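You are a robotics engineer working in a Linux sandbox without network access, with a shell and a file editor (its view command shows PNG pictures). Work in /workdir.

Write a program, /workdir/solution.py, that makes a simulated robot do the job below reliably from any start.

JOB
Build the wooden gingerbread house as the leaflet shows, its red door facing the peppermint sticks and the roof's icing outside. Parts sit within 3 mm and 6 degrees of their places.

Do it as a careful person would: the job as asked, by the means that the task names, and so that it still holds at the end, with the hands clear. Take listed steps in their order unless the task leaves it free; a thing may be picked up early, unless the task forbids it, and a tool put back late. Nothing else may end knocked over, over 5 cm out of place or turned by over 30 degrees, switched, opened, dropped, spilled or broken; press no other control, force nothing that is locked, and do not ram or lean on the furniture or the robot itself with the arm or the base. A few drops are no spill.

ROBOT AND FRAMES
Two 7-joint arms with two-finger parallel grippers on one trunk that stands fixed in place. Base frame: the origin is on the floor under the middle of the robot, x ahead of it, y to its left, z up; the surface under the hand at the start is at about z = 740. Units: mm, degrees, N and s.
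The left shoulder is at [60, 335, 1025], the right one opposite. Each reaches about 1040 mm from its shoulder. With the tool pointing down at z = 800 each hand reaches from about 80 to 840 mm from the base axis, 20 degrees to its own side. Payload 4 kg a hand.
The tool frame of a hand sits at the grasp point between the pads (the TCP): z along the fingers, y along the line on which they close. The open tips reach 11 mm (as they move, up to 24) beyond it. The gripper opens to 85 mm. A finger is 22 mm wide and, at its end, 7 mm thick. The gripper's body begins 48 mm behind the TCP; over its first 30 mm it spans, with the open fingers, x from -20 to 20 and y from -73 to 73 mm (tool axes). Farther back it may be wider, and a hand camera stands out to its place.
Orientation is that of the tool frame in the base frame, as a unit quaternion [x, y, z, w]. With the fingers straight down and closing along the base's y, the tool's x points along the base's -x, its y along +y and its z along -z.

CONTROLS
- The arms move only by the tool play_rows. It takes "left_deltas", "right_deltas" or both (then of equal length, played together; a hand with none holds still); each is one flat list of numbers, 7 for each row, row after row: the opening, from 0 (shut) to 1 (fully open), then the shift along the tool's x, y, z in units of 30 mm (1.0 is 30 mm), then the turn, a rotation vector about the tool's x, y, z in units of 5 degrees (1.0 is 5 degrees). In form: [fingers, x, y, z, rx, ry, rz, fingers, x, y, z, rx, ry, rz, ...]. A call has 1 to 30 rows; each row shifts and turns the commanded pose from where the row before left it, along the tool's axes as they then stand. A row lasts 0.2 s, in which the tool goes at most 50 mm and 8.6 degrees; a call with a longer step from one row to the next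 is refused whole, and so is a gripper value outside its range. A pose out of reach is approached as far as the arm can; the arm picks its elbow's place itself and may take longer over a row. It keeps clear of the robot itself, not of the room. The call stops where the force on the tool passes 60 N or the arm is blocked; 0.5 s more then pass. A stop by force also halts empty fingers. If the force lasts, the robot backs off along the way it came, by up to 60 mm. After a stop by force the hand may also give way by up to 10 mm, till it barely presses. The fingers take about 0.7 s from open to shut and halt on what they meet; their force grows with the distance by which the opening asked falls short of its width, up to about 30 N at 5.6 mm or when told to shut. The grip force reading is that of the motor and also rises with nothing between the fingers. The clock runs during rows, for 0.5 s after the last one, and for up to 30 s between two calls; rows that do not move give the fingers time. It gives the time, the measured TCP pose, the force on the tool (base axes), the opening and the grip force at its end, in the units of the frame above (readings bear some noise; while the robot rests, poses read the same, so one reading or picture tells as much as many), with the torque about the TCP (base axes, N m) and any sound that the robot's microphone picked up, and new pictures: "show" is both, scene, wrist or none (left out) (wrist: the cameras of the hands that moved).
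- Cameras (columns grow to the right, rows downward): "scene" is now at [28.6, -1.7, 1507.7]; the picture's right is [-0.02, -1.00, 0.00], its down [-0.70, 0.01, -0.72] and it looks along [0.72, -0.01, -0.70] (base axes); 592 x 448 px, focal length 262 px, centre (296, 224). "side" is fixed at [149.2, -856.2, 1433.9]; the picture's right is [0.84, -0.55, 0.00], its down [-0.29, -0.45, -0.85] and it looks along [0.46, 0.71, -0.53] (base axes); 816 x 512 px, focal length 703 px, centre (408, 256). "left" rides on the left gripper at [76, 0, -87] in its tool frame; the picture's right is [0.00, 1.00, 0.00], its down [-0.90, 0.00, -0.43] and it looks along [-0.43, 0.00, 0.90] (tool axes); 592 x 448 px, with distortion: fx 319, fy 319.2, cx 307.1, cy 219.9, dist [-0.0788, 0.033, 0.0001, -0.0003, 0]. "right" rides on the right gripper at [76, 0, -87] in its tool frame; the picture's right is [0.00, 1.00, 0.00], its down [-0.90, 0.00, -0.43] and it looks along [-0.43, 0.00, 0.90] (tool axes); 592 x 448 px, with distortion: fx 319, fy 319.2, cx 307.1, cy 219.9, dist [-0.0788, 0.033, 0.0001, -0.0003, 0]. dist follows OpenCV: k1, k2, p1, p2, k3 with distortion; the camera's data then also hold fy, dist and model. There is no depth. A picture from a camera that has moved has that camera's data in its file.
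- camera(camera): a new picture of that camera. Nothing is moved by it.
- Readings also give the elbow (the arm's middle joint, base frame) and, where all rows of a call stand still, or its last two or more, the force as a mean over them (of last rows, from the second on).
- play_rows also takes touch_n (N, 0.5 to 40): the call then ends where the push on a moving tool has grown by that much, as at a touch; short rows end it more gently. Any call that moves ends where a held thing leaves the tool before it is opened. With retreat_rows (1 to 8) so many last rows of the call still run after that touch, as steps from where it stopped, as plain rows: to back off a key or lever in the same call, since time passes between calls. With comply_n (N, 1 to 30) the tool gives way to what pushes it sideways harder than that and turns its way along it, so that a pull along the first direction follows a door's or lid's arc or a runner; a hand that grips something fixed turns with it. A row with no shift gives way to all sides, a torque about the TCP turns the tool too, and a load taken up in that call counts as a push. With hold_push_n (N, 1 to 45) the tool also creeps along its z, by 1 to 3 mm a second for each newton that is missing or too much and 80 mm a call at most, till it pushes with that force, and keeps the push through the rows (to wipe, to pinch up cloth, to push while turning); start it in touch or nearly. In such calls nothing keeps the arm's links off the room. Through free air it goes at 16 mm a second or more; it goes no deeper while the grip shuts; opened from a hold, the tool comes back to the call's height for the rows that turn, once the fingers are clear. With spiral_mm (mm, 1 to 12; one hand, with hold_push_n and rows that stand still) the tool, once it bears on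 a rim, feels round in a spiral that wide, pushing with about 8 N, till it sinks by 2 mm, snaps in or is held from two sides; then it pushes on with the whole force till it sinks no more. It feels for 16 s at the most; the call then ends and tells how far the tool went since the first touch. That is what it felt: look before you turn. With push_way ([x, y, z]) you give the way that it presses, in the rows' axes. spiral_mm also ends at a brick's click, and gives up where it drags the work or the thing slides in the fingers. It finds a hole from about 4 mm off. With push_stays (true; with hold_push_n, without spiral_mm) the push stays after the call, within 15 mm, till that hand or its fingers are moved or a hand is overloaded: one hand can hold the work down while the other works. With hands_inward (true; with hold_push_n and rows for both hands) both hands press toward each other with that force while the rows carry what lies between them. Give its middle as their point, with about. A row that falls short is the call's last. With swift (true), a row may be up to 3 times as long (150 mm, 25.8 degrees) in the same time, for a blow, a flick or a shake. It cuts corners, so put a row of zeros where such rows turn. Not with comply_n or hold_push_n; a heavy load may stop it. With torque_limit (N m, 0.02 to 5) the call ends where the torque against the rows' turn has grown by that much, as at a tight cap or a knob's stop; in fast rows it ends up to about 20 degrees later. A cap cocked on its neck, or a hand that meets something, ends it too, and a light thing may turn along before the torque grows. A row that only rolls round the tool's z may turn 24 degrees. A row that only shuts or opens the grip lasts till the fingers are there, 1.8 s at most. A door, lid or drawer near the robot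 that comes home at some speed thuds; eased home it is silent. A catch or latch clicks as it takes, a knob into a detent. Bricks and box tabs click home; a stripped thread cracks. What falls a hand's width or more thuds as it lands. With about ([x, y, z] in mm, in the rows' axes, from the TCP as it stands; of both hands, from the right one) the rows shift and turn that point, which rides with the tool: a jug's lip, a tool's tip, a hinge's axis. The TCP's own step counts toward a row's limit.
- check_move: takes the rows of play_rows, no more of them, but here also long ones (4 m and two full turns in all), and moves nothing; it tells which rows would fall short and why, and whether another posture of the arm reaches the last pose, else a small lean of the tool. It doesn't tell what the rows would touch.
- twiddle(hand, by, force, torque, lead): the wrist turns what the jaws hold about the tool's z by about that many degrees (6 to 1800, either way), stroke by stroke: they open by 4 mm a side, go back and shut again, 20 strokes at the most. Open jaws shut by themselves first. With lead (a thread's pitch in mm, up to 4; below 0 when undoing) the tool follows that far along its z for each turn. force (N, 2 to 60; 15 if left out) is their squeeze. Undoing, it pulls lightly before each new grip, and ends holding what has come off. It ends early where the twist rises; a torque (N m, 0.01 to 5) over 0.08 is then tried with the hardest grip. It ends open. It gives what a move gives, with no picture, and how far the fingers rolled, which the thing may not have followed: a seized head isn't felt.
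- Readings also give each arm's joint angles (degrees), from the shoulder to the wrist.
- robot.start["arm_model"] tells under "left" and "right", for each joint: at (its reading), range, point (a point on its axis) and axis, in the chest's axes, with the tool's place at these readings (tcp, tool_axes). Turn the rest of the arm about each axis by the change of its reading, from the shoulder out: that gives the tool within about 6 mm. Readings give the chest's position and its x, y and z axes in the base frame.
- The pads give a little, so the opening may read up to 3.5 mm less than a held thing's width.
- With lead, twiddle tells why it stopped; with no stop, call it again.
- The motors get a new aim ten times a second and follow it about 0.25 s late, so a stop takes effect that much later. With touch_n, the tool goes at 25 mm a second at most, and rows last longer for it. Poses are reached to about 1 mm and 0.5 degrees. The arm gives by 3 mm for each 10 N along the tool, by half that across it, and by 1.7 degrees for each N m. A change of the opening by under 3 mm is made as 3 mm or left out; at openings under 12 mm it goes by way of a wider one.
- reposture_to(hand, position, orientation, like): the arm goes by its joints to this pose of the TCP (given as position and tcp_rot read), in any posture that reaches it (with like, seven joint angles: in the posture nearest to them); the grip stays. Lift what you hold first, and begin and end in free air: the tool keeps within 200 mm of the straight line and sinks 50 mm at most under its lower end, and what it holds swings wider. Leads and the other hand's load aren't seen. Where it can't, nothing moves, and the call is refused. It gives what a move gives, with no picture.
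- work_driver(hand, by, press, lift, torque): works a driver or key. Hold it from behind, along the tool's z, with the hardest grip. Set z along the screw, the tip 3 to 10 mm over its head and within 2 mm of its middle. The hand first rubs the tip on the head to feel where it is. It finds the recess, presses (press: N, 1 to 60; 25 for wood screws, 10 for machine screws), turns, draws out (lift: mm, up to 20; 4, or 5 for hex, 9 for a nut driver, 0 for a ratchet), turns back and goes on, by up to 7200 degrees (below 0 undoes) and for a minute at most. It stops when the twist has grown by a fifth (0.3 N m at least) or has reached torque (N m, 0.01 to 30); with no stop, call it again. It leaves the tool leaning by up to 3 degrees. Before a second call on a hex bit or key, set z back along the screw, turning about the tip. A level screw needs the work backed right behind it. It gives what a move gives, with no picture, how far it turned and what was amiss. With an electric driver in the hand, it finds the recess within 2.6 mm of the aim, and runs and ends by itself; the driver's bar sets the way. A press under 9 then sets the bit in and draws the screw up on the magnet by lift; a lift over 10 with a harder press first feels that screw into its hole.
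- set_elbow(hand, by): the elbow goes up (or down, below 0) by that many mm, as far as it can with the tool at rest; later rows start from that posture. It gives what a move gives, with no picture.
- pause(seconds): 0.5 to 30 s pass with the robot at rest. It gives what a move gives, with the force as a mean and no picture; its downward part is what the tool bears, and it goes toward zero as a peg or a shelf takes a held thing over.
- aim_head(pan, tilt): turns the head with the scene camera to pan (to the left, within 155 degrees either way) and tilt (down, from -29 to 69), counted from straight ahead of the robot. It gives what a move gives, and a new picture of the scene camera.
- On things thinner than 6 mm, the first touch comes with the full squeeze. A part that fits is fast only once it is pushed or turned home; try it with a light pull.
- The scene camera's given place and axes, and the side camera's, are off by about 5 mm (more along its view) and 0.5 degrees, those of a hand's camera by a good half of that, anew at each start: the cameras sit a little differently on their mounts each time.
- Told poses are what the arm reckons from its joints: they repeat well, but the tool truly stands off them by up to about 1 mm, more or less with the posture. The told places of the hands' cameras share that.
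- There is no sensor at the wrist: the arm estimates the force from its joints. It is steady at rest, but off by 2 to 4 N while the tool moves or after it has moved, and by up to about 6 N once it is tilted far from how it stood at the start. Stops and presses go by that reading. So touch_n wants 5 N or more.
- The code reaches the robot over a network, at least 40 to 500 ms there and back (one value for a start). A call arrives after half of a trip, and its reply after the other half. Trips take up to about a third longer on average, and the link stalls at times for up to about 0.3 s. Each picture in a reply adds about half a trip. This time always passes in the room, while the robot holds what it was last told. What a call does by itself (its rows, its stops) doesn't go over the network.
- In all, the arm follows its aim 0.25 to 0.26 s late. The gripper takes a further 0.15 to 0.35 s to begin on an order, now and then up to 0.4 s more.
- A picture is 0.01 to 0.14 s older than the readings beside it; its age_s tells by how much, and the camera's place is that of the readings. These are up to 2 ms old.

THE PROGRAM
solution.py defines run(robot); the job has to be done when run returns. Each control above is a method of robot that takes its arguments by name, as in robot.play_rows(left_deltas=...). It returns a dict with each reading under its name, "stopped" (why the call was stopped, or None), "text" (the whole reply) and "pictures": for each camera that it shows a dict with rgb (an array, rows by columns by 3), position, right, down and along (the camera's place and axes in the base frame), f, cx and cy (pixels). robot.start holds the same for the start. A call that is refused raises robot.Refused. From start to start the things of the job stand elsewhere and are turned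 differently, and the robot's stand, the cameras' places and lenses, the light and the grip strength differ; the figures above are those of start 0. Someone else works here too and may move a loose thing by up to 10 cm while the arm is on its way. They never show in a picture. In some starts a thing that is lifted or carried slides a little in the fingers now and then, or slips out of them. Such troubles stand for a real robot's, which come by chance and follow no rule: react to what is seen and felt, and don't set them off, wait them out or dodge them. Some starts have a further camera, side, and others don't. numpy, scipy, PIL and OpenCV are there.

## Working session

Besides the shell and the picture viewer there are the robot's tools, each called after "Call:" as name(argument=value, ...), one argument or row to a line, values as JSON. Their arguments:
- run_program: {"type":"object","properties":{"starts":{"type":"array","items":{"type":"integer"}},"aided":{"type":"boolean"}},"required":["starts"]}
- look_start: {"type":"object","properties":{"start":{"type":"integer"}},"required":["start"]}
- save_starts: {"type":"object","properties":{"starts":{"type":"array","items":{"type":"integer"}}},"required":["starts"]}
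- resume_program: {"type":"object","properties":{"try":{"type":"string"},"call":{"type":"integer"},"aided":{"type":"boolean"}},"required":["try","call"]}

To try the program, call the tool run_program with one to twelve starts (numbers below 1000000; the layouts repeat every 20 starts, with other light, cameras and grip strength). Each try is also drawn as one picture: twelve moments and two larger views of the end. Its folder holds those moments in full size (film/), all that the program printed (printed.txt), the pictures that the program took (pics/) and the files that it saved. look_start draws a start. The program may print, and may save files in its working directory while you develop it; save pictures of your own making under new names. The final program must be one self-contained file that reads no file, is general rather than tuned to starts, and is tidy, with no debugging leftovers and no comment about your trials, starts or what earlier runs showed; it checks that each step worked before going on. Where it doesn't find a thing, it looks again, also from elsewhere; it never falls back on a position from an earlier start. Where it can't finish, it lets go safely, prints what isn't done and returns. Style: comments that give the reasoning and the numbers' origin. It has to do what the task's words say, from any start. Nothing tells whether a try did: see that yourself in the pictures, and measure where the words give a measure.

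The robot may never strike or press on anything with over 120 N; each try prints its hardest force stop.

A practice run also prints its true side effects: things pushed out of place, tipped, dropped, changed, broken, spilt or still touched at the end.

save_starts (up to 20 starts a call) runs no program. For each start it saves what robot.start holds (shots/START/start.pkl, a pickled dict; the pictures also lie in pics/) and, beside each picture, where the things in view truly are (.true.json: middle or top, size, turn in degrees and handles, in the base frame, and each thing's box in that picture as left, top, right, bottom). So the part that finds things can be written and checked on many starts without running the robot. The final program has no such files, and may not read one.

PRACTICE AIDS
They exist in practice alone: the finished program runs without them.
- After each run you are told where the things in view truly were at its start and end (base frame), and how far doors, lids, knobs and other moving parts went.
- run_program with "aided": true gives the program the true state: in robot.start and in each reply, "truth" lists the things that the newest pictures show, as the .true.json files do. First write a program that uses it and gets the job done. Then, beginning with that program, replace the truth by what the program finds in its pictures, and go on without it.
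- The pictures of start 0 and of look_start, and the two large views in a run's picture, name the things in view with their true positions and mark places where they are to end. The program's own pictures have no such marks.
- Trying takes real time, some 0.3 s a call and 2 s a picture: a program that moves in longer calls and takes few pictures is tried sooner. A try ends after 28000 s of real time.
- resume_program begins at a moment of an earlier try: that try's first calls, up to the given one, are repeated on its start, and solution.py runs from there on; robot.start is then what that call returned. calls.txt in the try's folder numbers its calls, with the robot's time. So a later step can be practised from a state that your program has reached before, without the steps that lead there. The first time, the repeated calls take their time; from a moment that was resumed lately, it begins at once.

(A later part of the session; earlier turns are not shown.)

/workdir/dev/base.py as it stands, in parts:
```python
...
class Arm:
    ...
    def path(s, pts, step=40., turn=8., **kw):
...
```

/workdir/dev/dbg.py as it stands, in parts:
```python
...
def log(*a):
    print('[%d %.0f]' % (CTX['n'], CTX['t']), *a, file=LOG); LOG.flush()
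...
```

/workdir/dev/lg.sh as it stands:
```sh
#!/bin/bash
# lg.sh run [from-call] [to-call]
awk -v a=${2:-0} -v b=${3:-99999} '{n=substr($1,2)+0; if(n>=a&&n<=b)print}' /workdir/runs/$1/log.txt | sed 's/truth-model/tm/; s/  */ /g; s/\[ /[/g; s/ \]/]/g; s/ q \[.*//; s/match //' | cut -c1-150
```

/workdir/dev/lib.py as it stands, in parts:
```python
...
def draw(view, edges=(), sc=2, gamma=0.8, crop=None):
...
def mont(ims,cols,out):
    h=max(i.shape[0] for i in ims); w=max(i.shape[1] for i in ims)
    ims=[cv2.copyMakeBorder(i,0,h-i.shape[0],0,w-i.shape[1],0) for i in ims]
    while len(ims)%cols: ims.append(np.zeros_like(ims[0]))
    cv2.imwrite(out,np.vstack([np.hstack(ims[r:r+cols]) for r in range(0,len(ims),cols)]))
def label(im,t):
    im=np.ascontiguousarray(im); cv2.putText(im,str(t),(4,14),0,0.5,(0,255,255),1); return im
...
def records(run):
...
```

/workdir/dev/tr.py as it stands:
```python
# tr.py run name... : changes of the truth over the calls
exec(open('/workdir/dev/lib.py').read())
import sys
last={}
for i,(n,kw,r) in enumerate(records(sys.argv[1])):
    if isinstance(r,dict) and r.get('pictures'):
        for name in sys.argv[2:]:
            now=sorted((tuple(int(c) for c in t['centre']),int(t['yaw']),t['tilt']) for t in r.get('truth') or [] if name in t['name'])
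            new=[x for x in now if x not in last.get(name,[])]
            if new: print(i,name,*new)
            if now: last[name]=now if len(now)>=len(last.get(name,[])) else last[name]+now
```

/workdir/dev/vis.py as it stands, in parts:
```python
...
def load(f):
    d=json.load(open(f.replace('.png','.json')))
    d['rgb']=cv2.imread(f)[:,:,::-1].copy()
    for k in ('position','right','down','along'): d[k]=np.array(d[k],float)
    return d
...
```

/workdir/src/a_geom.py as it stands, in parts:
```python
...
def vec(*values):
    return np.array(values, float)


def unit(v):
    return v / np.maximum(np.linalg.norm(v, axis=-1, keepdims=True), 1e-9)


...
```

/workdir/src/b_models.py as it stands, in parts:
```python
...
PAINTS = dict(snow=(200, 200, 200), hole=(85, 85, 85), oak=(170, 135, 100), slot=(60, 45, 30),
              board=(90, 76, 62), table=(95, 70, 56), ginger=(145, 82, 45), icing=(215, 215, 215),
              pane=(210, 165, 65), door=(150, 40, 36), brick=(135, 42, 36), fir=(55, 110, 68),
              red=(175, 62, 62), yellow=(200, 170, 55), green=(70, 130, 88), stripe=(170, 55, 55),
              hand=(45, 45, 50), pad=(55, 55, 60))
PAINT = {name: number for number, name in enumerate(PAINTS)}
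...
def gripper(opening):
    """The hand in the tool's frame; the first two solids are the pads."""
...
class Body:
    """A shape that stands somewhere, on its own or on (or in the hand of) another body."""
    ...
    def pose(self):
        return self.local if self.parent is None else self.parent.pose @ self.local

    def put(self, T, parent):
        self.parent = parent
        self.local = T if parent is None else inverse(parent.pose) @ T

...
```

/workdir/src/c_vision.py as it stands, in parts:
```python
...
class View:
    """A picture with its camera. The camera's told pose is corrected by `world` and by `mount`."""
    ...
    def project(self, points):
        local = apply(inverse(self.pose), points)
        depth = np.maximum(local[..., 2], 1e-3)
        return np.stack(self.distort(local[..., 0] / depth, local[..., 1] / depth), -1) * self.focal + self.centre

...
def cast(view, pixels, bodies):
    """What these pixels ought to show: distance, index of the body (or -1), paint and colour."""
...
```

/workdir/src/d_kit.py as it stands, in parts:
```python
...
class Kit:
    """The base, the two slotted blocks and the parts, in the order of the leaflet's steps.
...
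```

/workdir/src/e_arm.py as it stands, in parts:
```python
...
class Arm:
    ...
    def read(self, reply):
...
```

```bash
cd /workdir; bash dev/lg.sh 013_start26 55 200; python dev/tr.py 013_start26 gable wall snow
```

```text
[55 84] move left 8 TOUCH at [523.38 50.31 872.67] err [0.09 -0.43 4.04] 0.32 w 5.9
[56 85] move left at [523.38 50.31 872.67] err [0. 0. 0.] 0.00 w 26.0
[57 87] move left at [523.49 50.41 922.37] err [0.17 -0.11 -0.3] 0.00 w 26.0
[59 88] fit window gable 0.83 n 157 [-0.1 -0.16 -0.91 0.39 -0.01 0.27] tm [0.87 -0.06 0.67] yaw -90.0 tilt 0
[59 88] pick left door gable
[61 91] move left at [512.36 299.73 933.5] err [0.03 -0.68 -0.5] 0.35 w 26.0
[63 92] fit left block 0.86 n 1058 [-0.36 -0.06 -0.24 -0. 0.01 -0.04] tm [2.06 -0.25 0.25] yaw -90.0 tilt 0
[63 92] fit door gable 0.59 n 175 [0.1 0.21 -0.63 0.86 0.65 0.04] tm [1.44 -0.51 0.89] yaw -90.0 tilt 0
[64 94] move left at [512.13 301.22 915.69] err [0.15 0.91 0.95] 0.42 w 26.0
[65 97] move left 10 at [512.34 300.32 879.09] err [0.36 0.01 -0.65] 0.27 w 26.0
[66 98] move left 10 at [511.54 300.52 870.09] err [-0.44 0.21 0.35] 0.38 w 26.0
[67 99] move left at [511.74 300.52 870.09] err [0.2 0. -0.] 0.00 w 5.9
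[68 101] move left at [511.64 300.02 890.19] err [-0.1 -0.5 0.1] 0.00 w 5.9
[68 101] insert left door gable
[70 104] move left at [433.89 49.98 902.67] err [0.66 -0.26 0.06] 0.39 w 5.9
[72 105] fit snow base 0.93 n 934 [-0.28 -0.33 -0.82 0. 0. 0.02] tm [1.07 0.23 0.58] yaw -90.0 tilt 0
[73 107] move left at [432.42 49.68 902.72] err [-0.54 -0.22 0.94] 0.46 w 5.9
[74 108] move left at [432.52 49.78 901.32] err [-0.44 -0.12 -0.46] 0.42 w 5.9
[74 108] look_at_load left
[76 109] fit door gable 0.92 n 136 [0.18 0.07 0.51 -0. -0.27 -0.07] tm [0.84 0.36 1.43] yaw -90.0 tilt 0
[76 109] fit door gable 0.92 n 138 [0.25 0.06 -3.06 -0.02 -0.53 -0.07] tm [0.84 0.25 1.86] yaw -90.0 tilt 0
[76 109] fit door gable 0.88 n 141 [0.05 0.04 -3.26 -0.05 0.28 -0.05] tm [0.85 0.59 5.66] yaw -90.0 tilt 0
[76 109] fit door gable 0.87 n 142 [-0.02 0.02 -4.92 -0.1 0.53 -0.06] tm [0.88 0.73 7.99] yaw -90.0 tilt 0
[76 109] fit snow base 0.94 n 954 [0.15 0.01 0.34 0. 0. 0.01] tm [0.91 0.22 0.24] yaw -90.0 tilt 0
[77 111] move left 8 at [433.79 49.99 888.22] err [0.62 -0.15 -0.41] 0.39 w 5.9
[78 113] move left 8 at [433.89 50.19 871.92] err [0.72 0.04 3.81] 0.29 w 5.9
[79 114] move left at [433.99 50.29 871.92] err [0.1 0.1 0.] 0.00 w 26.0
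[80 117] move left at [433.09 50.49 917.72] err [-0.97 0.27 -4.2] 0.00 w 26.0
[82 118] fit door gable 0.89 n 175 [-0.15 0.26 -0.82 0.53 0.12 0.26] tm [0.55 0.03 1.06] yaw -90.0 tilt 0
[82 118] pick left right wall
[84 121] move left at [462. 299.79 933.35] err [0.02 -0.46 -0.26] 0.25 w 26.0
[86 122] fit left block 0.88 n 790 [0.07 0.04 -0.2 0. 0.01 0.01] tm [2. -0.28 0.45] yaw -90.0 tilt 0
[86 122] fit right wall 0.84 n 154 [0.77 -0.36 1.77 0.14 0.4 0.23] tm [1.21 0.07 -1.32] yaw -90.0 tilt 0
[87 124] move left at [462.07 300.92 874.5] err [0.01 0.62 -0.05] 0.19 w 26.0
[88 127] move left 10 at [462.27 300.12 839.6] err [0.23 -0.17 0.05] 0.19 w 26.0
[89 128] move left 10 at [461.57 300.12 829.3] err [-0.47 -0.17 -0.25] 0.39 w 26.0
[90 129] move left at [461.87 300.22 829.5] err [0.3 0.1 0.2] 0.18 w 5.9
[91 130] move left at [462.07 300.12 850.4] err [0.2 -0.1 0.9] 0.08 w 5.9
[91 130] insert left right wall
[93 134] move left at [478.68 -0.44 965.38] err [0.61 -0.16 -2.11] 0.45 w 5.9
[95 135] fit snow base 0.82 n 806 [-0.22 0.41 0.19 0. 0. 0.] tm [1.13 -0.19 0.06] yaw -90.0 tilt 0
[96 138] move left at [477.27 -0.54 861.31] err [-0.59 -0.67 -0.35] 0.19 w 5.9
[97 139] move left at [477.36 0.36 862.01] err [-0.47 0.14 0.35] 0.35 w 5.9
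[97 139] look_at_load left
[99 141] fit right wall 0.85 n 65 [-0.08 0.13 -0.24 -0.01 -1.04 0.01] tm [-0.51 0.33 0.19] yaw 180.0 tilt 0
[99 141] fit right wall 0.84 n 61 [-0.14 0.13 -2.53 -0.04 -0.09 -0.01] tm [-0.27 0.31 1.9] yaw 180.0 tilt 0
[99 141] fit right wall 0.72 n 57 [-0.08 0.13 -2.94 -0.04 0.3 -0.01] tm [-0.03 0.32 5.49] yaw 180.0 tilt 0
[99 141] fit right wall 0.73 n 52 [-0.06 0.13 -4.53 -0.03 0.51 -0.] tm [0.12 0.31 7.9] yaw 180.0 tilt 0
[99 141] fit snow base 0.89 n 1066 [0.33 -0.23 -0.41 0.01 -0. -0.08] tm [0.81 0.03 0.46] yaw -90.0 tilt 0
[100 143] move left 8 at [478.23 -0.92 847.22] err [0.01 -0.73 0.21] 0.51 w 5.9
[101 145] move left 8 TOUCH at [479.43 -0.31 831.32] err [1.21 -0.14 4.31] 0.33 w 5.9
[102 146] move left at [478.23 -0.42 831.32] err [-1.2 -0.1 0.] 0.47 w 26.0
[103 148] move left at [480.13 -0.01 881.52] err [0.6 0.6 0.22] 0.00 w 26.0
[105 149] fit right wall 0.65 n 103 [-0.23 -0.37 0.11 -0.87 -0.23 -0.32] tm [1.11 -0.2 0.4] yaw -180.0 tilt 0
[105 149] pick left left wall
[107 153] move left at [410.86 300.51 932.98] err [-1.19 0.27 -0.45] 0.32 w 26.0
[109 154] fit left block 0.86 n 648 [-0.16 -0.43 -0.32 -0. 0. -0.02] tm [2.15 0.15 0.76] yaw -90.0 tilt 0
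[109 154] fit left wall 0.74 n 131 [0.98 -0.25 -0.72 0.47 0.13 0.17] tm [1.16 0.44 1.45] yaw -90.0 tilt 0
[110 155] move left at [412.12 299.43 874.58] err [0.22 -0.39 0.32] 0.31 w 26.0
[111 158] move left 10 at [412.72 300.23 838.98] err [0.83 0.42 -0.28] 0.40 w 26.0
[112 159] move left 10 at [411.12 300.53 828.88] err [-0.76 0.72 -0.38] 0.40 w 26.0
[113 160] move left at [411.92 300.33 829.18] err [0.8 -0.2 0.3] 0.41 w 5.9
[114 161] move left at [411.32 299.93 849.88] err [-0.6 -0.4 0.7] 0.11 w 5.9
[114 161] insert left left wall
[116 165] move left at [479.42 102.23 958.07] err [0.64 1.94 1.08] 0.47 w 5.9
[118 166] fit snow base 0.68 n 1085 [-0.42 0.18 -0.22 0. 0. 0.02] tm [1.23 -0.15 0.69] yaw -90.0 tilt 0
[119 168] move left at [477.99 99.84 859.85] err [-0.35 -0.62 -1.12] 0.42 w 5.9
[120 170] move left at [479.19 99.85 861.75] err [0.75 -0.26 0.78] 0.34 w 5.9
[120 170] look_at_load left
[122 171] fit left wall 0.78 n 65 [-0.17 0.1 0.29 0.02 0.04 0.02] tm [0.7 0.82 1.18] yaw -180.0 tilt 0
[122 171] fit left wall 0.73 n 64 [-0.27 0.1 -2.24 0.01 0.82 0.02] tm [0.92 0.82 2.63] yaw -180.0 tilt 0
[122 171] fit left wall 0.61 n 57 [-0.12 0.05 -2.55 -0.02 0.41 0.11] tm [0.93 0.86 6.33] yaw -180.0 tilt 0
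[122 171] fit left wall 0.64 n 53 [-0.09 0.06 -4.19 0.02 0.6 0.07] tm [1.09 0.87 8.68] yaw -180.0 tilt 0
[122 171] fit snow base 0.56 n 1238 [0.24 -0.2 -0.16 -0. 0. -0.02] tm [0.99 0.05 0.85] yaw -90.0 tilt 0
[122 171] fit snow base 0.56 n 1238 [0.24 -0.2 -0.16 -0. 0. -0.02] tm [0.99 0.05 0.85] yaw -90.0 tilt 0
[122 171] fit snow base 0.56 n 1238 [0.24 -0.2 -0.16 -0. 0. -0.02] tm [0.99 0.05 0.85] yaw -90.0 tilt 0
[122 171] TROUBLE left wall the snow base is not where it was
0 gable ((512, 300, 825), -90, 0) ((564, 300, 825), -90, 0)
0 wall ((414, 300, 799), -90, 0) ((464, 300, 799), -90, 0)
6 snow ((449, 50, 764), -90, 0)
49 gable ((523, 50, 856), -90, 0)
53 gable ((523, 49, 857), -90, 0)
59 gable ((524, 50, 827), -90, 0)
72 gable ((433, 50, 858), -90, 0)
76 gable ((432, 50, 857), -90, 0)
82 gable ((432, 50, 827), -90, 0)
95 wall ((479, 0, 936), -150, 0)
99 wall ((478, 1, 832), 180, 0)
105 gable ((428, 50, 827), -90, 4)
105 wall ((479, 0, 801), -180, 0)
118 wall ((479, 101, 928), -150, 1)
122 wall ((479, 101, 832), -180, 0)
```

View /workdir/runs/013_start26/film.png

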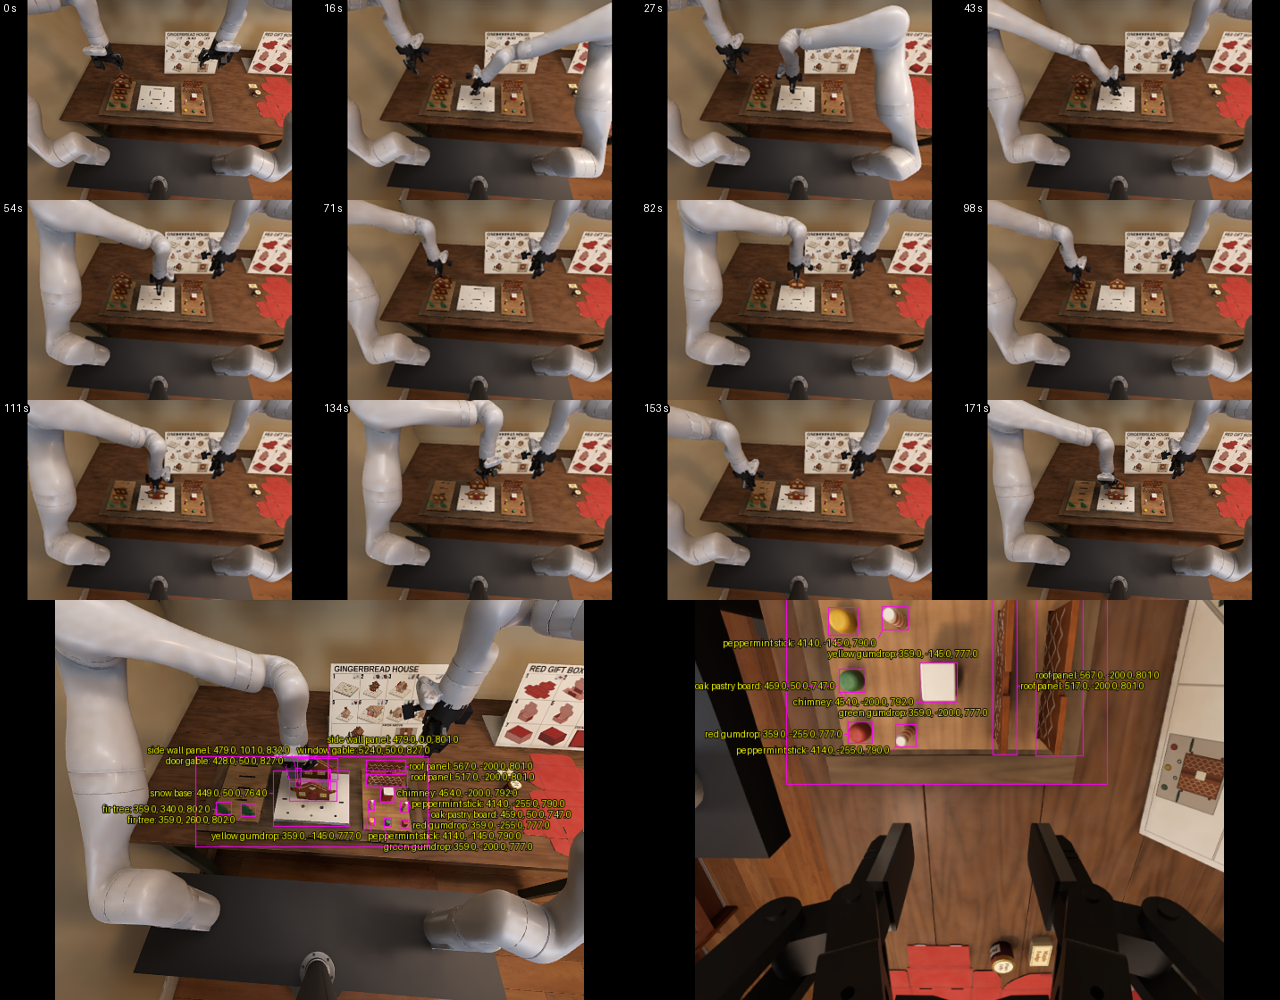

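```bash
cd /workdir; grep -H -E "TROUBLE|PRACTICE|STOPPED|SOUND" runs/01[0-3]*/log.txt | cut -c6-170 | grep -v "practice drop" ; for r in 013_start29 013_start28 013_start24 013_start25 013_start27; do echo $r; python dev/tr.py $r "door gable" "window gable" | tail -n +3; done
```

```text
012_start39/log.txt:[117 156] STOPPED stopped in row 8 (left hand): the held thing left the tool; the commanded pose is now the measured one
012_start39/log.txt:[117 156] SOUND ['heard: thud']
012_start39/log.txt:[117 156] TROUBLE left wall the left wall slipped out of the fingers
013_start21/log.txt:[73 105] PRACTICE DROP door gable 9 12 [-1.47 45.39 83.97]
013_start21/log.txt:[120 168] PRACTICE DROP left wall 6 10 [  7.9  116.12  56.43]
013_start21/log.txt:[146 202] PRACTICE DROP left roof panel 10 13 [ 60.94  -3.09 176.48]
013_start21/log.txt:[170 238] PRACTICE DROP chimney 8 13 [ 21.78 -83.49 115.75]
013_start21/log.txt:[196 273] PRACTICE DROP left tree 5 6 [-26.97 109.15  59.03]
013_start21/log.txt:[222 308] PRACTICE DROP yellow gumdrop 6 9 [-91.21 -48.56  33.43]
013_start22/log.txt:[47 79] PRACTICE DROP window gable 3 12 [103.97 183.    82.9 ]
013_start22/log.txt:[66 106] TROUBLE door gable the fingers met something on their way to the door gable
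013_start24/log.txt:[47 78] PRACTICE DROP window gable 2 12 [107.76 204.92  83.  ]
013_start24/log.txt:[94 140] PRACTICE DROP right wall 6 14 [111.57 116.47  56.91]
013_start24/log.txt:[143 209] PRACTICE DROP right roof panel 9 13 [  23.45 -103.09  132.46]
013_start24/log.txt:[167 243] PRACTICE DROP chimney 11 13 [ 36.21 -21.34  94.01]
013_start24/log.txt:[191 277] PRACTICE DROP left stick 4 11 [ -77.08 -106.75   48.41]
013_start24/log.txt:[218 315] PRACTICE DROP red gumdrop 7 17 [ -88.07 -134.48   52.87]
013_start25/log.txt:[198 277] PRACTICE DROP chimney 5 13 [  15.6  -145.72   48.94]
013_start25/log.txt:[222 310] PRACTICE DROP right stick 6 13 [ -85.51 -175.95   64.85]
013_start25/log.txt:[248 344] PRACTICE DROP right tree 11 18 [  4.33  40.31 180.82]
013_start25/log.txt:[274 380] PRACTICE DROP yellow gumdrop 8 11 [-92.42 -37.9   34.15]
013_start25/log.txt:[298 410] PRACTICE DROP green gumdrop 2 9 [ -89.61 -209.39   34.08]
013_start26/log.txt:[122 171] TROUBLE left wall the snow base is not where it was
013_start27/log.txt:[207 298] PRACTICE DROP chimney 7 13 [  20.09 -103.72  124.6 ]
013_start27/log.txt:[231 333] PRACTICE DROP right stick 11 13 [-66.07 -59.77 122.04]
013_start27/log.txt:[257 366] PRACTICE DROP right tree 11 18 [  4.85  40.6  180.51]
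013_start27/log.txt:[283 401] PRACTICE DROP yellow gumdrop 4 13 [ -90.79 -130.     34.26]
013_start27/log.txt:[307 434] PRACTICE DROP green gumdrop 1 9 [ -89.64 -229.48   34.  ]
013_start28/log.txt:[202 292] SOUND ['heard: thud']
013_start28/log.txt:[203 293] PRACTICE DROP chimney 9 13 [ 25.11 -61.5  161.67]
013_start28/log.txt:[227 328] PRACTICE DROP right stick 7 13 [ -86.57 -152.58   66.38]
013_start28/log.txt:[253 363] PRACTICE DROP right tree 7 18 [ -7.93 134.32 111.22]
013_start28/log.txt:[279 398] SOUND ['heard: thud']
013_start28/log.txt:[279 398] PRACTICE DROP yellow gumdrop 4 13 [ -90.81 -129.84   33.68]
013_start28/log.txt:[303 432] PRACTICE DROP green gumdrop 5 9 [ -87.78 -147.71   33.89]
013_start29/log.txt:[200 289] PRACTICE DROP chimney 12 13 [ 30.25  -0.72 173.13]
013_start29/log.txt:[224 323] PRACTICE DROP right stick 5 13 [ -82.63 -197.1    65.91]
013_start29/log.txt:[250 360] PRACTICE DROP right tree 13 18 [ -1.6   -9.02 180.2 ]
013_start29/log.txt:[276 397] PRACTICE DROP yellow gumdrop 10 13 [-92.06 -32.69  33.79]
013_start29/log.txt:[300 430] PRACTICE DROP green gumdrop 5 9 [ -87.24 -147.76   34.35]
013_start29
53 window gable ((523, -49, 856), -90, 0)
57 window gable ((525, -50, 857), -90, 0)
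63 window gable ((524, -50, 827), -90, 0)
76 door gable ((434, -51, 858), -90, 0)
80 door gable ((433, -51, 857), -90, 0)
89 door gable ((432, -50, 827), -90, 0)
135 door gable ((427, -50, 827), -90, 5)
165 door gable ((427, -50, 827), -90, 6)
013_start28
53 window gable ((524, -1, 858), -90, 0)
57 window gable ((524, 0, 857), -90, 0)
63 window gable ((524, 0, 827), -90, 0)
76 door gable ((432, 1, 857), -90, 0)
80 door gable ((432, 0, 857), -90, 0)
86 door gable ((432, 0, 827), -90, 0)
192 door gable ((432, 0, 827), -90, 1)
013_start24
52 window gable ((581, 209, 761), -90, 106)
73 door gable ((382, 0, 857), -90, 0)
77 door gable ((382, -1, 858), -90, 0)
83 door gable ((382, 0, 827), -90, 0)
013_start25
49 window gable ((524, 51, 858), -90, 0)
53 window gable ((525, 50, 857), -90, 0)
62 window gable ((524, 50, 827), -90, 0)
75 door gable ((432, 49, 859), -90, 0)
79 door gable ((433, 49, 857), -90, 0)
85 door gable ((432, 50, 827), -90, 0)
013_start27
49 window gable ((524, 101, 855), -90, 1)
53 window gable ((524, 101, 857), -90, 1)
68 window gable ((524, 100, 827), -90, 0)
81 door gable ((432, 100, 858), -90, 0)
85 door gable ((433, 101, 856), -90, 0)
100 door gable ((433, 101, 827), -90, 0)
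146 door gable ((432, 100, 827), -90, 0)
172 window gable ((524, 101, 827), -90, 0)
196 window gable ((524, 100, 827), -90, 0)
```

```bash
cd /workdir; for r in 21 24 25 26 27 28 29; do echo "== $r"; awk '/insert left (right|left) wall/{f=1} /pick|TROUBLE/{f=0} f' runs/013_start$r/log.txt | sed 's/truth-model/tm/; s/  */ /g; s/\[ /[/g; s/ \]/]/g; s/ q \[.*//; s/match //' | awk '/look_at_load/{g=1;c=0;next} g&&/fit .* wall/{c++; if(c==1)print; next} g&&/fit snow/{print} g&&/move left 8/{print} /insert/{g=0}' | cut -c1-130; done
```

```text
== 21
[103 145] fit right wall 0.86 n 85 [-0.23 -0.08 -0.09 -0.04 -0.31 0.05] tm [-0.21 -0.08 1.57] yaw 180.0 tilt 0
[103 145] fit snow base 0.87 n 629 [0. 0.02 -0.64 0. 0. -0.06] tm [-0.27 -0.05 0.8] yaw -90.0 tilt 0
[104 146] move left 8 at [428.74 -50.17 846.58] err [-0.36 -0.2 -0.27] 0.44 w 6.0
[105 148] move left 8 at [429.04 -50.17 830.38] err [-0.06 -0.2 3.53] 0.25 w 6.0
== 24
[124 180] fit left wall 0.86 n 65 [-0.1 -0.07 3.07 0.04 -0.18 -0.05] tm [0.77 0.4 0.44] yaw -180.0 tilt 0
[124 180] fit snow base 0.85 n 946 [-0.02 -0.06 -0.74 -0. -0.03 0.08] tm [0.13 0.34 0.97] yaw -90.0 tilt 0
[125 182] move left 8 at [428.52 49.59 850.29] err [0.31 -0.22 0.1] 0.48 w 6.0
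[126 185] move left 8 TOUCH at [428.22 49.89 834.59] err [-0.01 0.08 7.48] 0.35 w 6.0
== 25
[102 144] fit right wall 0.72 n 53 [0.04 -0.16 -0.07 -0.11 -0.86 -0.09] tm [-1.2 0.94 1.88] yaw -179.0 tilt 1
[102 144] fit snow base 0.83 n 1095 [-0.07 -0.59 -0.21 0.02 -0.03 -0.04] tm [-0.63 0.66 0.99] yaw -90.0 tilt 0
[103 146] move left 8 at [479.32 -0.48 846.99] err [0.36 0.25 0.6] 0.43 w 6.1
[104 148] move left 8 TOUCH at [479.11 -0.77 830.29] err [0.13 -0.06 3.9] 0.41 w 6.1
[125 174] fit left wall 0.86 n 58 [-0.04 -0.14 4.02 -0.12 -0.13 -0.11] tm [-1.14 0.56 1.38] yaw -180.0 tilt 0
[125 174] fit snow base 0.86 n 1245 [-0.4 -0.18 -0.06 0.01 -0.03 0.16] tm [-0.76 0.26 0.98] yaw -90.0 tilt 0
[126 176] move left 8 at [479.96 100. 850.54] err [-0.31 0.25 -0.1] 0.53 w 6.1
[127 179] move left 8 TOUCH at [480.35 99.4 834.84] err [0.04 -0.37 8.22] 0.20 w 6.1
[129 181] move left 8 at [480.79 103.3 851.34] err [0.51 -0.45 0.7] 0.12 w 6.1
[130 183] move left 8 TOUCH at [480.29 103.6 845.94] err [-0.03 -0.17 19.31] 0.20 w 6.1
[132 185] move left 8 at [479.74 98.71 850.44] err [-0.52 -1.04 -0.2] 0.39 w 6.1
[133 188] move left 8 TOUCH at [480.55 100. 834.74] err [0.25 0.23 8.12] 0.12 w 6.1
== 26
[99 141] fit right wall 0.85 n 65 [-0.08 0.13 -0.24 -0.01 -1.04 0.01] tm [-0.51 0.33 0.19] yaw 180.0 tilt 0
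[99 141] fit snow base 0.89 n 1066 [0.33 -0.23 -0.41 0.01 -0. -0.08] tm [0.81 0.03 0.46] yaw -90.0 tilt 0
[100 143] move left 8 at [478.23 -0.92 847.22] err [0.01 -0.73 0.21] 0.51 w 5.9
[101 145] move left 8 TOUCH at [479.43 -0.31 831.32] err [1.21 -0.14 4.31] 0.33 w 5.9
[122 171] fit left wall 0.78 n 65 [-0.17 0.1 0.29 0.02 0.04 0.02] tm [0.7 0.82 1.18] yaw -180.0 tilt 0
[122 171] fit snow base 0.56 n 1238 [0.24 -0.2 -0.16 -0. 0. -0.02] tm [0.99 0.05 0.85] yaw -90.0 tilt 0
[122 171] fit snow base 0.56 n 1238 [0.24 -0.2 -0.16 -0. 0. -0.02] tm [0.99 0.05 0.85] yaw -90.0 tilt 0
[122 171] fit snow base 0.56 n 1238 [0.24 -0.2 -0.16 -0. 0. -0.02] tm [0.99 0.05 0.85] yaw -90.0 tilt 0
== 27
[117 166] fit right wall 0.76 n 63 [-0.19 -0.11 1.36 -0.06 0.22 -0.03] tm [0.24 -0.49 2.65] yaw -180.0 tilt 0
[117 166] fit snow base 0.85 n 1111 [0.22 -0.09 -0.61 -0.01 -0.01 -0.02] tm [0.22 -0.47 0.77] yaw -90.0 tilt 0
[118 168] move left 8 at [478.47 50.64 848.95] err [0.1 0.04 -0.39] 0.21 w 6.0
[119 171] move left 8 TOUCH at [478.47 50.45 831.95] err [0.1 -0.15 3.97] 0.38 w 6.0
[140 198] fit left wall 0.68 n 63 [-0.22 -0.14 0.28 -0.01 -0.4 -0.01] tm [0.14 -0.18 1.32] yaw -180.0 tilt 0
[140 198] fit snow base 0.85 n 1263 [-0.14 -0.15 -0.45 -0.01 -0.01 -0.01] tm [0.37 -0.75 1.05] yaw -90.0 tilt 0
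[141 200] move left 8 at [479.44 151.02 847.03] err [0.35 0.09 -0.35] 0.21 w 6.0
[142 203] move left 8 TOUCH at [478.84 150.83 830.83] err [-0.26 -0.1 3.73] 0.29 w 6.0
== 28
[103 148] fit right wall 0.87 n 219 [0.27 -0.11 -0.83 0.36 -0.49 -0.01] tm [1. 0.27 0.19] yaw 180.0 tilt 0
[103 148] fit snow base 0.90 n 1068 [0.43 -0.24 0.05 0.01 -0.01 0.02] tm [1.74 0.2 1.14] yaw -90.0 tilt 0
[104 150] move left 8 at [477.44 -50.08 845.09] err [-0.13 0.01 -0.94] 0.15 w 6.1
[105 153] move left 8 TOUCH at [477.44 -50.38 831.09] err [-0.13 -0.3 5.06] 0.49 w 6.1
[126 180] fit left wall 0.61 n 85 [0.1 -0.01 1.6 0.16 0.14 0.1] tm [1.59 0.54 -2.75] yaw -180.0 tilt 0
[126 180] fit snow base 0.82 n 1297 [0.14 0.02 0.5 0.02 0. 0.1] tm [2.34 0.18 1.03] yaw -90.0 tilt 0
[127 181] move left 8 at [475.93 50.39 852.64] err [-0.18 0.57 0.21] 0.45 w 6.1
[128 184] move left 8 TOUCH at [476.53 49.09 836.44] err [0.43 -0.74 9.45] 0.17 w 6.1
[130 186] move left 8 at [476.31 53.09 852.94] err [0.23 -0.72 0.5] 0.31 w 6.1
[131 188] move left 8 TOUCH at [475.31 53.99 847.54] err [-0.77 0.16 20.54] 0.52 w 6.1
[133 191] move left 8 at [476.13 49.79 851.44] err [0.02 -0.03 -0.99] 0.31 w 6.1
[134 193] move left 8 TOUCH at [476.23 49.59 836.14] err [0.13 -0.24 9.15] 0.38 w 6.1
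== 29
[106 154] fit right wall 0.66 n 47 [0.02 -0.1 0.67 0.02 -0.45 -0.07] tm [-0.52 -0.14 0.6] yaw -180.0 tilt 0
[106 154] fit snow base 0.87 n 1041 [-0.05 -0.02 -0.54 0.01 -0.03 -0.05] tm [0.08 0.14 0.08] yaw -90.0 tilt 0
[107 155] move left 8 at [478.25 -100.12 852.34] err [-0.4 0.09 -0.06] 0.18 w 6.0
[108 158] move left 8 at [479.54 -100.32 832.14] err [0.88 -0.11 4.23] 0.23 w 6.0
[129 185] fit left wall 0.78 n 134 [0.12 -0.25 0.48 0.53 -0.63 -0.] tm [-0.86 0.64 0.57] yaw -180.0 tilt 0
[129 185] fit snow base 0.83 n 1317 [-0.14 0.16 -0.07 0.01 -0.03 0.16] tm [0.2 0.01 -0.19] yaw -90.0 tilt 0
[130 188] move left 8 at [477.68 0.5 849.24] err [-0.24 0.26 -0.04] 0.23 w 6.0
[131 190] move left 8 at [478.48 -0.2 832.14] err [0.53 -0.44 3.33] 0.41 w 6.0
```

```bash
cd /workdir; cat > dev/smp.py <<'EOF'
# loads the practice-drop samples: list of dict(run,name,kit,part,views,hands,truth)
def samples(runs=None):
    for run in runs or sorted(os.path.basename(os.path.dirname(f)) for f in glob.glob('/workdir/runs/*/samples.pkl')):
        cache=f'/tmp/smp_{run}.pkl'
        if not os.path.exists(cache):
            R=records(run); S=pickle.load(open(f'/workdir/runs/{run}/samples.pkl','rb'))
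            pickle.dump([(n,[(R[v[0]][2]['pictures'][v[1]],)+v[1:] for v in vs],b) for n,vs,b in S],open(cache,'wb'))
        for name,vs,bodies in pickle.load(open(cache,'rb')):
            B={n:(T,s) for n,T,s in bodies}
            kit=Kit(B['snow base'][0])
            for b in (kit.board,*kit.holders): b.put(B[b.name][0],None)
            for p in kit.parts:
                T,s=B[p.name]; p.state=s
                p.put(T,kit.base if s=='placed' else p.block if s=='waiting' else None)
            part=[p for p in kit.parts if p.name==name][0]
            views=[View(v[0],v[2],v[3],v[4]) for v in vs]
            hands=[[Body('hand',gripper(int(min(85,round(w)))),T) for T,w in v[5].values()] for v in vs]
            yield dict(run=run,name=name,kit=kit,part=part,views=views,hands=hands,truth=[t for v in vs for t in v[6] or []],arm=vs[0][1] if vs else None)
import os
EOF
cat > dev/t14.py <<'EOF'
exec(open('/workdir/dev/lib.py').read()); exec(open('/workdir/dev/smp.py').read())
ims=[]
for k,s in enumerate(samples()):
    p=s['part']; kit=s['kit']
    key={'wall': 'side wall', 'roof': 'roof', 'stick': 'stick', 'tree': 'tree'}.get(p.kind,p.name)
    c=[t for t in s['truth'] if key in t['name'] and all(np.linalg.norm(t['centre']-q.middle)>8 for q in kit.parts if q.state!='lost' and q.kind==p.kind)]
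    c={tuple(t['centre']):t for t in c}
    print(k,s['run'][4:],s['name'],len(s['views']),'from',(p.middle-kit.base.pose[:3,3]).round(),[((t['centre']-kit.base.pose[:3,3]).round(),t['yaw'],t['tilt']) for t in c.values()])
    if k==0: print(list(c.values())[0])
    if c:
        t=min(c.values(),key=lambda t:np.linalg.norm(t['centre']-p.middle))
        v=min(s['views'],key=lambda v:np.linalg.norm(v.project(vec(*t['centre']))-(296,150))); u=v.project(vec(*t['centre'])).astype(int)
        u=np.clip(u,110,v.size-110)
        ims.append(label(draw(v,sc=1,crop=(u[0]-110,u[1]-110,u[0]+110,u[1]+110)),f"{k} {s['name']}"))
mont(ims,8,'v/drops.png')
EOF
python dev/t14.py
```

```text
0 start21 door gable 3 from [-1. 45. 84.] [(array([-61.,  74.,   4.]), -89.0, 90)]
{'name': 'door gable', 'centre': [338.0, 74.0, 778.0], 'size': [153.0, 9.0, 130.0], 'yaw': -89.0, 'tilt': 90, 'foot_top_z': [774.0, 783.0]}
1 start21 left wall 3 from [  8. 116.  56.] [(array([ 13., 136.,   9.]), -125.0, 93)]
2 start21 left roof panel 3 from [ 61.  -3. 176.] [(array([ 85., -36.,  96.]), 174.0, 50)]
3 start21 chimney 3 from [ 22. -83. 116.] [(array([  18., -138.,   12.]), -90.0, 83)]
4 start21 left tree 3 from [-27. 109.  59.] [(array([-48., 167.,  14.]), -91.0, 47)]
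5 start21 yellow gumdrop 3 from [-91. -49.  33.] [(array([-89., -71.,  12.]), -8.0, 94)]
6 start22 window gable 3 from [104. 183.  83.] [(array([ 82., 227.,  57.]), -90.0, 25)]
7 start24 window gable 3 from [108. 205.  83.] [(array([182., 209., -12.]), -90.0, 106)]
8 start24 right wall 3 from [112. 116.  57.] [(array([146., 118.,  -4.]), -139.0, 109)]
9 start24 right roof panel 3 from [  23. -103.  132.] [(array([ 53., -97.,   6.]), -35.0, 90)]
10 start24 chimney 3 from [ 36. -21.  94.] [(array([18.,  6., 16.]), -178.0, 89)]
11 start24 left stick 3 from [ -77. -107.   48.] [(array([ -68., -143.,   -1.]), -70.0, 64)]
12 start24 red gumdrop 3 from [ -88. -134.   53.] [(array([-110., -125.,   -8.]), 72.0, 94)]
13 start25 chimney 3 from [  16. -146.   49.] [(array([  12., -190.,   30.]), -90.0, 0)]
14 start25 right stick 3 from [ -86. -176.   65.] [(array([ -54., -149.,  -14.]), -94.0, 90)]
15 start25 right tree 3 from [  4.  40. 181.] [(array([-13., 219.,   1.]), 169.0, 90)]
16 start25 yellow gumdrop 3 from [-92. -38.  34.] [(array([-92., -84.,  16.]), -43.0, 0)]
17 start25 green gumdrop 3 from [ -90. -209.   34.] [(array([ -92., -262.,    9.]), 28.0, 94)]
18 start27 chimney 3 from [  20. -104.  125.] [(array([  53., -151.,   -3.]), -177.0, 89)]
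19 start27 right stick 3 from [-66. -60. 122.] [(array([-69., -81.,  31.]), -15.0, 0)]
20 start27 right tree 3 from [  5.  41. 181.] [(array([-19., 152.,  -6.]), 45.0, 105)]
21 start27 yellow gumdrop 3 from [ -91. -130.   34.] [(array([ -89., -153.,   -8.]), 16.0, 94)]
22 start27 green gumdrop 3 from [ -90. -229.   34.] [(array([ -89., -251.,    4.]), -90.0, 0)]
23 start28 chimney 3 from [ 25. -62. 162.] [(array([ 68., -84.,  16.]), -87.0, 89)]
24 start28 right stick 3 from [ -87. -153.   66.] [(array([ -77., -149.,  -13.]), 50.0, 90)]
25 start28 right tree 3 from [ -8. 134. 111.] [(array([-10., 156.,  11.]), -98.0, 87)]
26 start28 yellow gumdrop 3 from [ -91. -130.   34.] [(array([-453., -499., -762.]), -51.0, 94)]
27 start28 green gumdrop 3 from [ -88. -148.   34.] [(array([ -89., -196.,    4.]), -82.0, 0)]
28 start29 chimney 3 from [ 30.  -1. 173.] [(array([  86., -215.,   14.]), -67.0, 89)]
29 start29 right stick 3 from [ -83. -197.   66.] [(array([ -68., -241.,   28.]), -69.0, 0)]
30 start29 right tree 3 from [ -2.  -9. 180.] [(array([-34., 290.,   1.]), 134.0, 90)]
31 start29 yellow gumdrop 3 from [-92. -33.  34.] [(array([-90., -64.,  16.]), -30.0, 0)]
32 start29 green gumdrop 3 from [ -87. -148.   34.] [(array([ -89., -188.,   14.]), -68.0, 0)]
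```

View /workdir/v/drops.png

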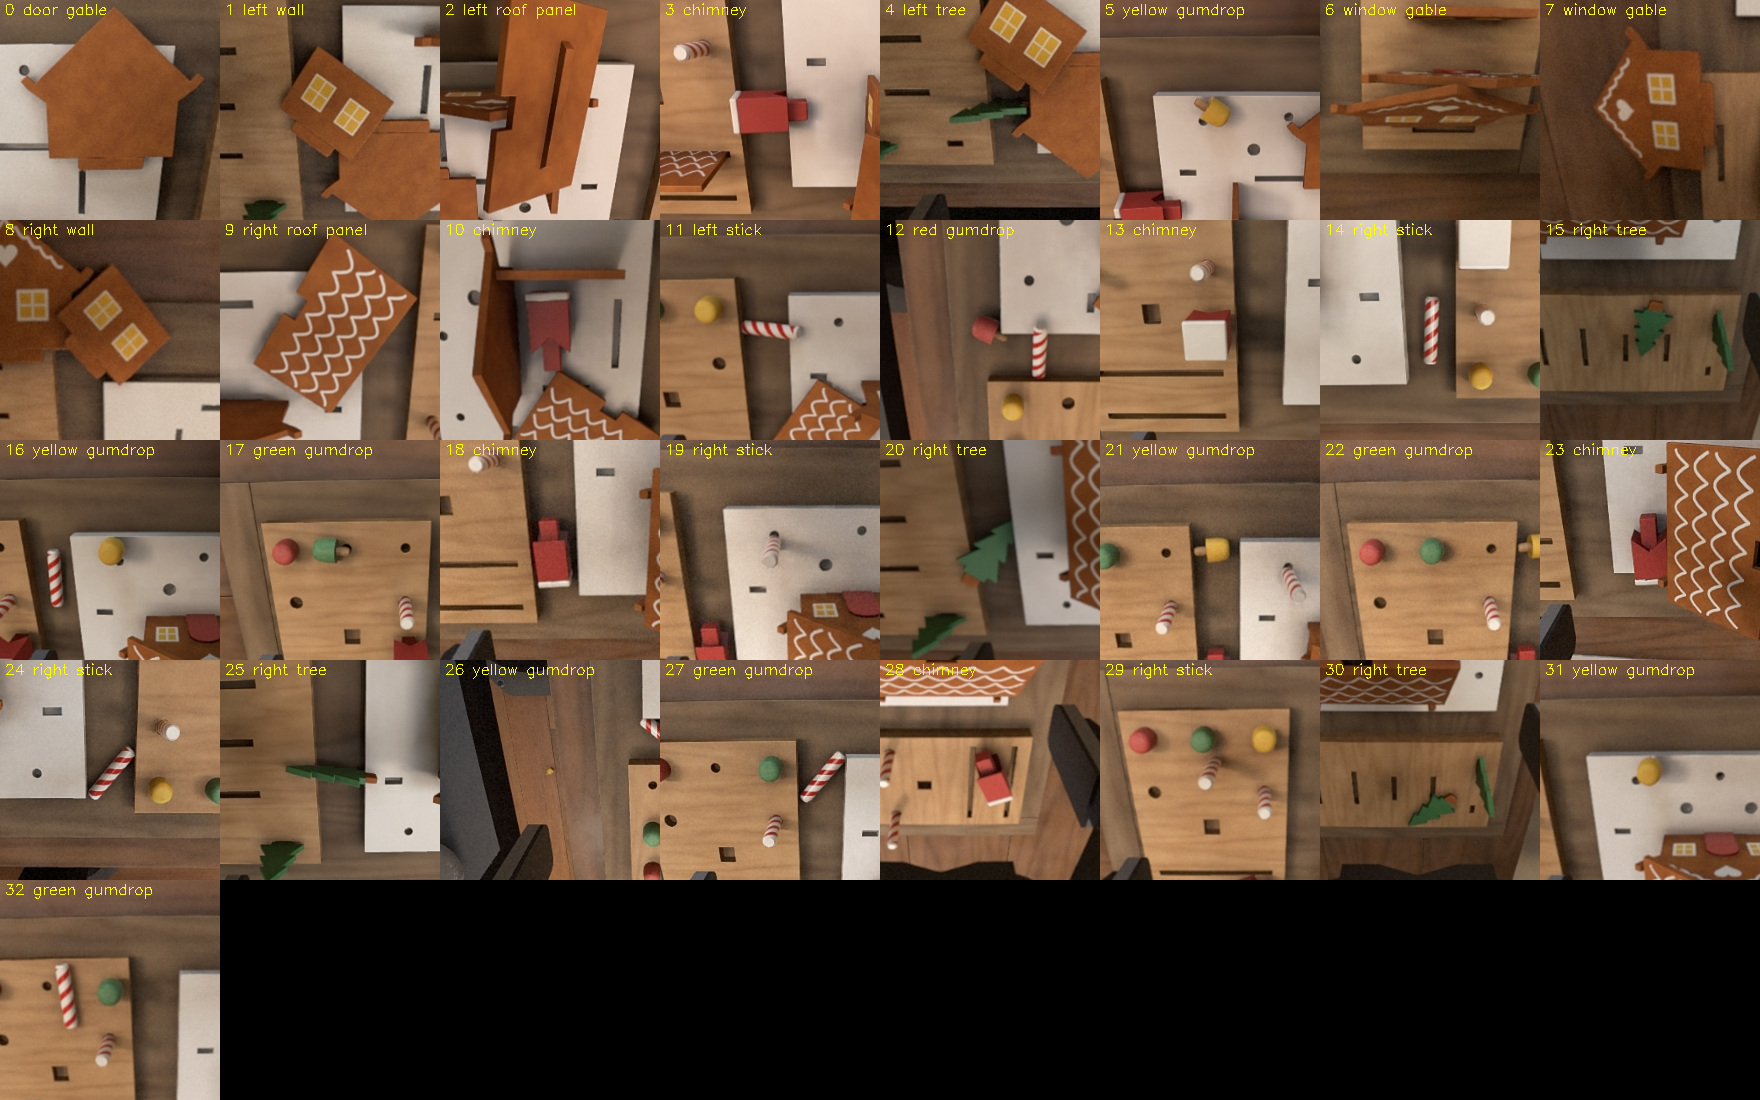

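```bash
cd /workdir; cat > dev/t15.py <<'EOF'
exec(open('/workdir/dev/lib.py').read()); exec(open('/workdir/dev/smp.py').read())
from collections import defaultdict
D=defaultdict(list); seen=set()
for k,s in enumerate(samples()):
    if k%2 and k>10: continue
    for v,h in zip(s['views'],s['hands']):
        g=np.stack(np.meshgrid(np.arange(0,592,2.),np.arange(0,448,2.)),-1)
        t=time.time(); d,o,p,c=cast(v,g.reshape(-1,2),s['kit'].bodies+h); t=time.time()-t
        p=np.where(o>=0,p,99).reshape(g.shape[:2]).astype(np.uint8); c=c.reshape(*p.shape,3)
        ker=np.ones((2,2),np.uint8)
        ok=cv2.erode(p,ker)==cv2.dilate(p,ker)
        rgb=v.rgb[::2,::2]
        for n,i in PAINT.items():
            m=ok&(p==i)
            if m.sum()>12:
                L=np.log(rgb[m]+10); E=np.log(c[m]+10); R=L-E
                f=np.c_[R[:,0]-R[:,1],R[:,1]-R[:,2],R.mean(1)]
                D[n].append((s['run'],np.median(f,0),(np.percentile(f,84,0)-np.percentile(f,16,0))/2))
print(t)
for n,l in D.items():
    m=np.array([x[1] for x in l]); print('%-7s'%n,len(l),'bias',np.median(m,0),'between',(np.percentile(m,84,0)-np.percentile(m,16,0))/2,'within',np.median([x[2] for x in l],0))
EOF
python dev/t15.py
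```

```text
0.07042241096496582
snow    66 bias [-0.01 -0.02 -0.19] between [0.01 0.01 0.14] within [0.02 0.02 0.21]
hole    66 bias [ 0.02  0.01 -0.25] between [0.02 0.02 0.13] within [0.04 0.05 0.27]
oak     66 bias [ 0.02  0.04 -0.31] between [0.02 0.02 0.25] within [0.02 0.03 0.17]
slot    66 bias [ 0.07  0.08 -0.31] between [0.05 0.09 0.34] within [0.07 0.12 0.34]
board   66 bias [ 0.03  0.03 -0.26] between [0.01 0.01 0.13] within [0.03 0.04 0.23]
table   66 bias [ 0.01  0.06 -0.23] between [0.03 0.04 0.24] within [0.05 0.07 0.23]
ginger  65 bias [ 0.01  0.08 -0.25] between [0.03 0.05 0.21] within [0.06 0.11 0.26]
icing   59 bias [ 0.08  0.04 -0.25] between [0.1  0.08 0.23] within [0.1  0.09 0.27]
pane    38 bias [ 0.05 -0.2  -0.1 ] between [0.16 0.3  0.45] within [0.05 0.17 0.11]
brick   7 bias [ 0.1   0.15 -0.5 ] between [0.03 0.03 0.02] within [0.07 0.05 0.07]
fir     30 bias [ 0.28  0.13 -0.66] between [0.08 0.09 0.22] within [0.13 0.12 0.27]
yellow  34 bias [ 0.1  -0.11 -0.29] between [0.05 0.08 0.16] within [0.1  0.19 0.34]
stripe  17 bias [-0.2   0.41 -0.29] between [0.15 0.08 0.21] within [0.21 0.1  0.25]
hand    66 bias [ 0.09  0.15 -0.45] between [0.07 0.09 0.22] within [0.1  0.11 0.57]
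pad     66 bias [ 0.13  0.18 -0.51] between [0.02 0.03 0.14] within [0.07 0.1  0.45]
green   39 bias [ 0.27  0.03 -0.35] between [0.04 0.06 0.19] within [0.1  0.14 0.39]
red     37 bias [-0.1   0.18 -0.43] between [0.06 0.06 0.2 ] within [0.15 0.13 0.39]
door    17 bias [-0.58 -0.03  0.23] between [0.14 0.03 0.16] within [0.09 0.06 0.25]
```

```bash
cd /workdir; cat > dev/t15.py <<'EOF'
exec(open('/workdir/dev/lib.py').read()); exec(open('/workdir/dev/smp.py').read())
from collections import defaultdict
D=defaultdict(list); seen=set()
for k,s in enumerate(samples()):
    if k%2 and k>10: continue
    for v,h in zip(s['views'],s['hands']):
        g=np.stack(np.meshgrid(np.arange(0,592,2.),np.arange(0,448,2.)),-1)
        d,o,p,c=cast(v,g.reshape(-1,2),s['kit'].bodies+h)
        p=np.where(o>=0,p,99).reshape(g.shape[:2]).astype(np.uint8); c=c.reshape(*p.shape,3)
        ker=np.ones((3,3),np.uint8)
        ok=cv2.erode(p,ker)==cv2.dilate(p,ker)
        rgb=v.rgb[::2,::2]
        for n,i in PAINT.items():
            m=ok&(p==i)
            if m.sum()>6:
                u=unit(rgb[m]); med=unit(np.median(u,0))
                D[n].append((med,np.percentile(np.linalg.norm(u-med,axis=1),[50,90]),np.median(np.linalg.norm(rgb[m],axis=1)/np.linalg.norm(c[m],axis=1))))
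for n,l in D.items():
    m=np.array([x[0] for x in l]); med=unit(np.median(m,0))
    print('%-7s'%n,len(l),PAINTS[n],(med*np.linalg.norm(PAINTS[n])).round(),'between x100',100*np.percentile(np.linalg.norm(m-med,axis=1),[50,90]),'within',100*np.median([x[1] for x in l],0),'bright',np.percentile([x[2] for x in l],[10,50,90]))
EOF
python dev/t15.py
```

```text
snow    66 (200, 200, 200) [198. 199. 203.] between x100 [0.65 1.74] within [1.  3.3] bright [0.62 0.82 0.98]
hole    66 (85, 85, 85) [86. 84. 84.] between x100 [1.81 4.29] within [2.01 5.97] bright [0.52 0.76 0.92]
oak     66 (170, 135, 100) [174. 134.  94.] between x100 [1.56 2.7 ] within [1.43 5.44] bright [0.51 0.72 0.92]
slot    66 (60, 45, 30) [65. 43. 22.] between x100 [ 7.73 17.99] within [ 5.25 20.52] bright [0.36 0.67 1.21]
board   66 (90, 76, 62) [93. 75. 59.] between x100 [0.86 1.78] within [1.9  8.14] bright [0.66 0.77 0.93]
table   66 (95, 70, 56) [97. 70. 52.] between x100 [2.76 5.17] within [3.16 9.96] bright [0.57 0.78 1.04]
ginger  65 (145, 82, 45) [148.  81.  37.] between x100 [2.02 8.  ] within [2.67 8.96] bright [0.53 0.77 0.96]
icing   52 (215, 215, 215) [213. 215. 217.] between x100 [2.04 5.84] within [1.76 9.9 ] bright [0.67 0.91 1.06]
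pane    19 (210, 165, 65) [218. 159.  55.] between x100 [12.15 26.61] within [2.25 8.86] bright [0.44 0.95 1.26]
brick   7 (135, 42, 36) [141.  32.  18.] between x100 [1.22 2.84] within [1.41 4.04] bright [0.58 0.62 0.64]
fir     30 (55, 110, 68) [ 74. 111.  44.] between x100 [ 4.82 17.73] within [ 5.63 18.98] bright [0.35 0.4  0.71]
yellow  34 (200, 170, 55) [210. 159.  50.] between x100 [4.95 7.2 ] within [ 6.3  13.47] bright [0.58 0.7  0.9 ]
hand    66 (45, 45, 50) [54. 45. 40.] between x100 [ 8.05 17.31] within [ 6.58 26.3 ] bright [0.37 0.52 0.79]
pad     66 (55, 55, 60) [67. 55. 47.] between x100 [2.49 5.36] within [ 6.72 16.6 ] bright [0.36 0.49 0.63]
green   39 (70, 130, 88) [ 87. 126.  78.] between x100 [4.69 9.45] within [ 7.33 16.57] bright [0.42 0.58 0.84]
red     37 (175, 62, 62) [179.  64.  48.] between x100 [5.22 9.65] within [ 7.7 19.2] bright [0.5  0.58 0.86]
door    15 (150, 40, 36) [131.  68.  59.] between x100 [ 7.08 13.26] within [ 1.86 14.39] bright [0.84 1.1  1.46]
```

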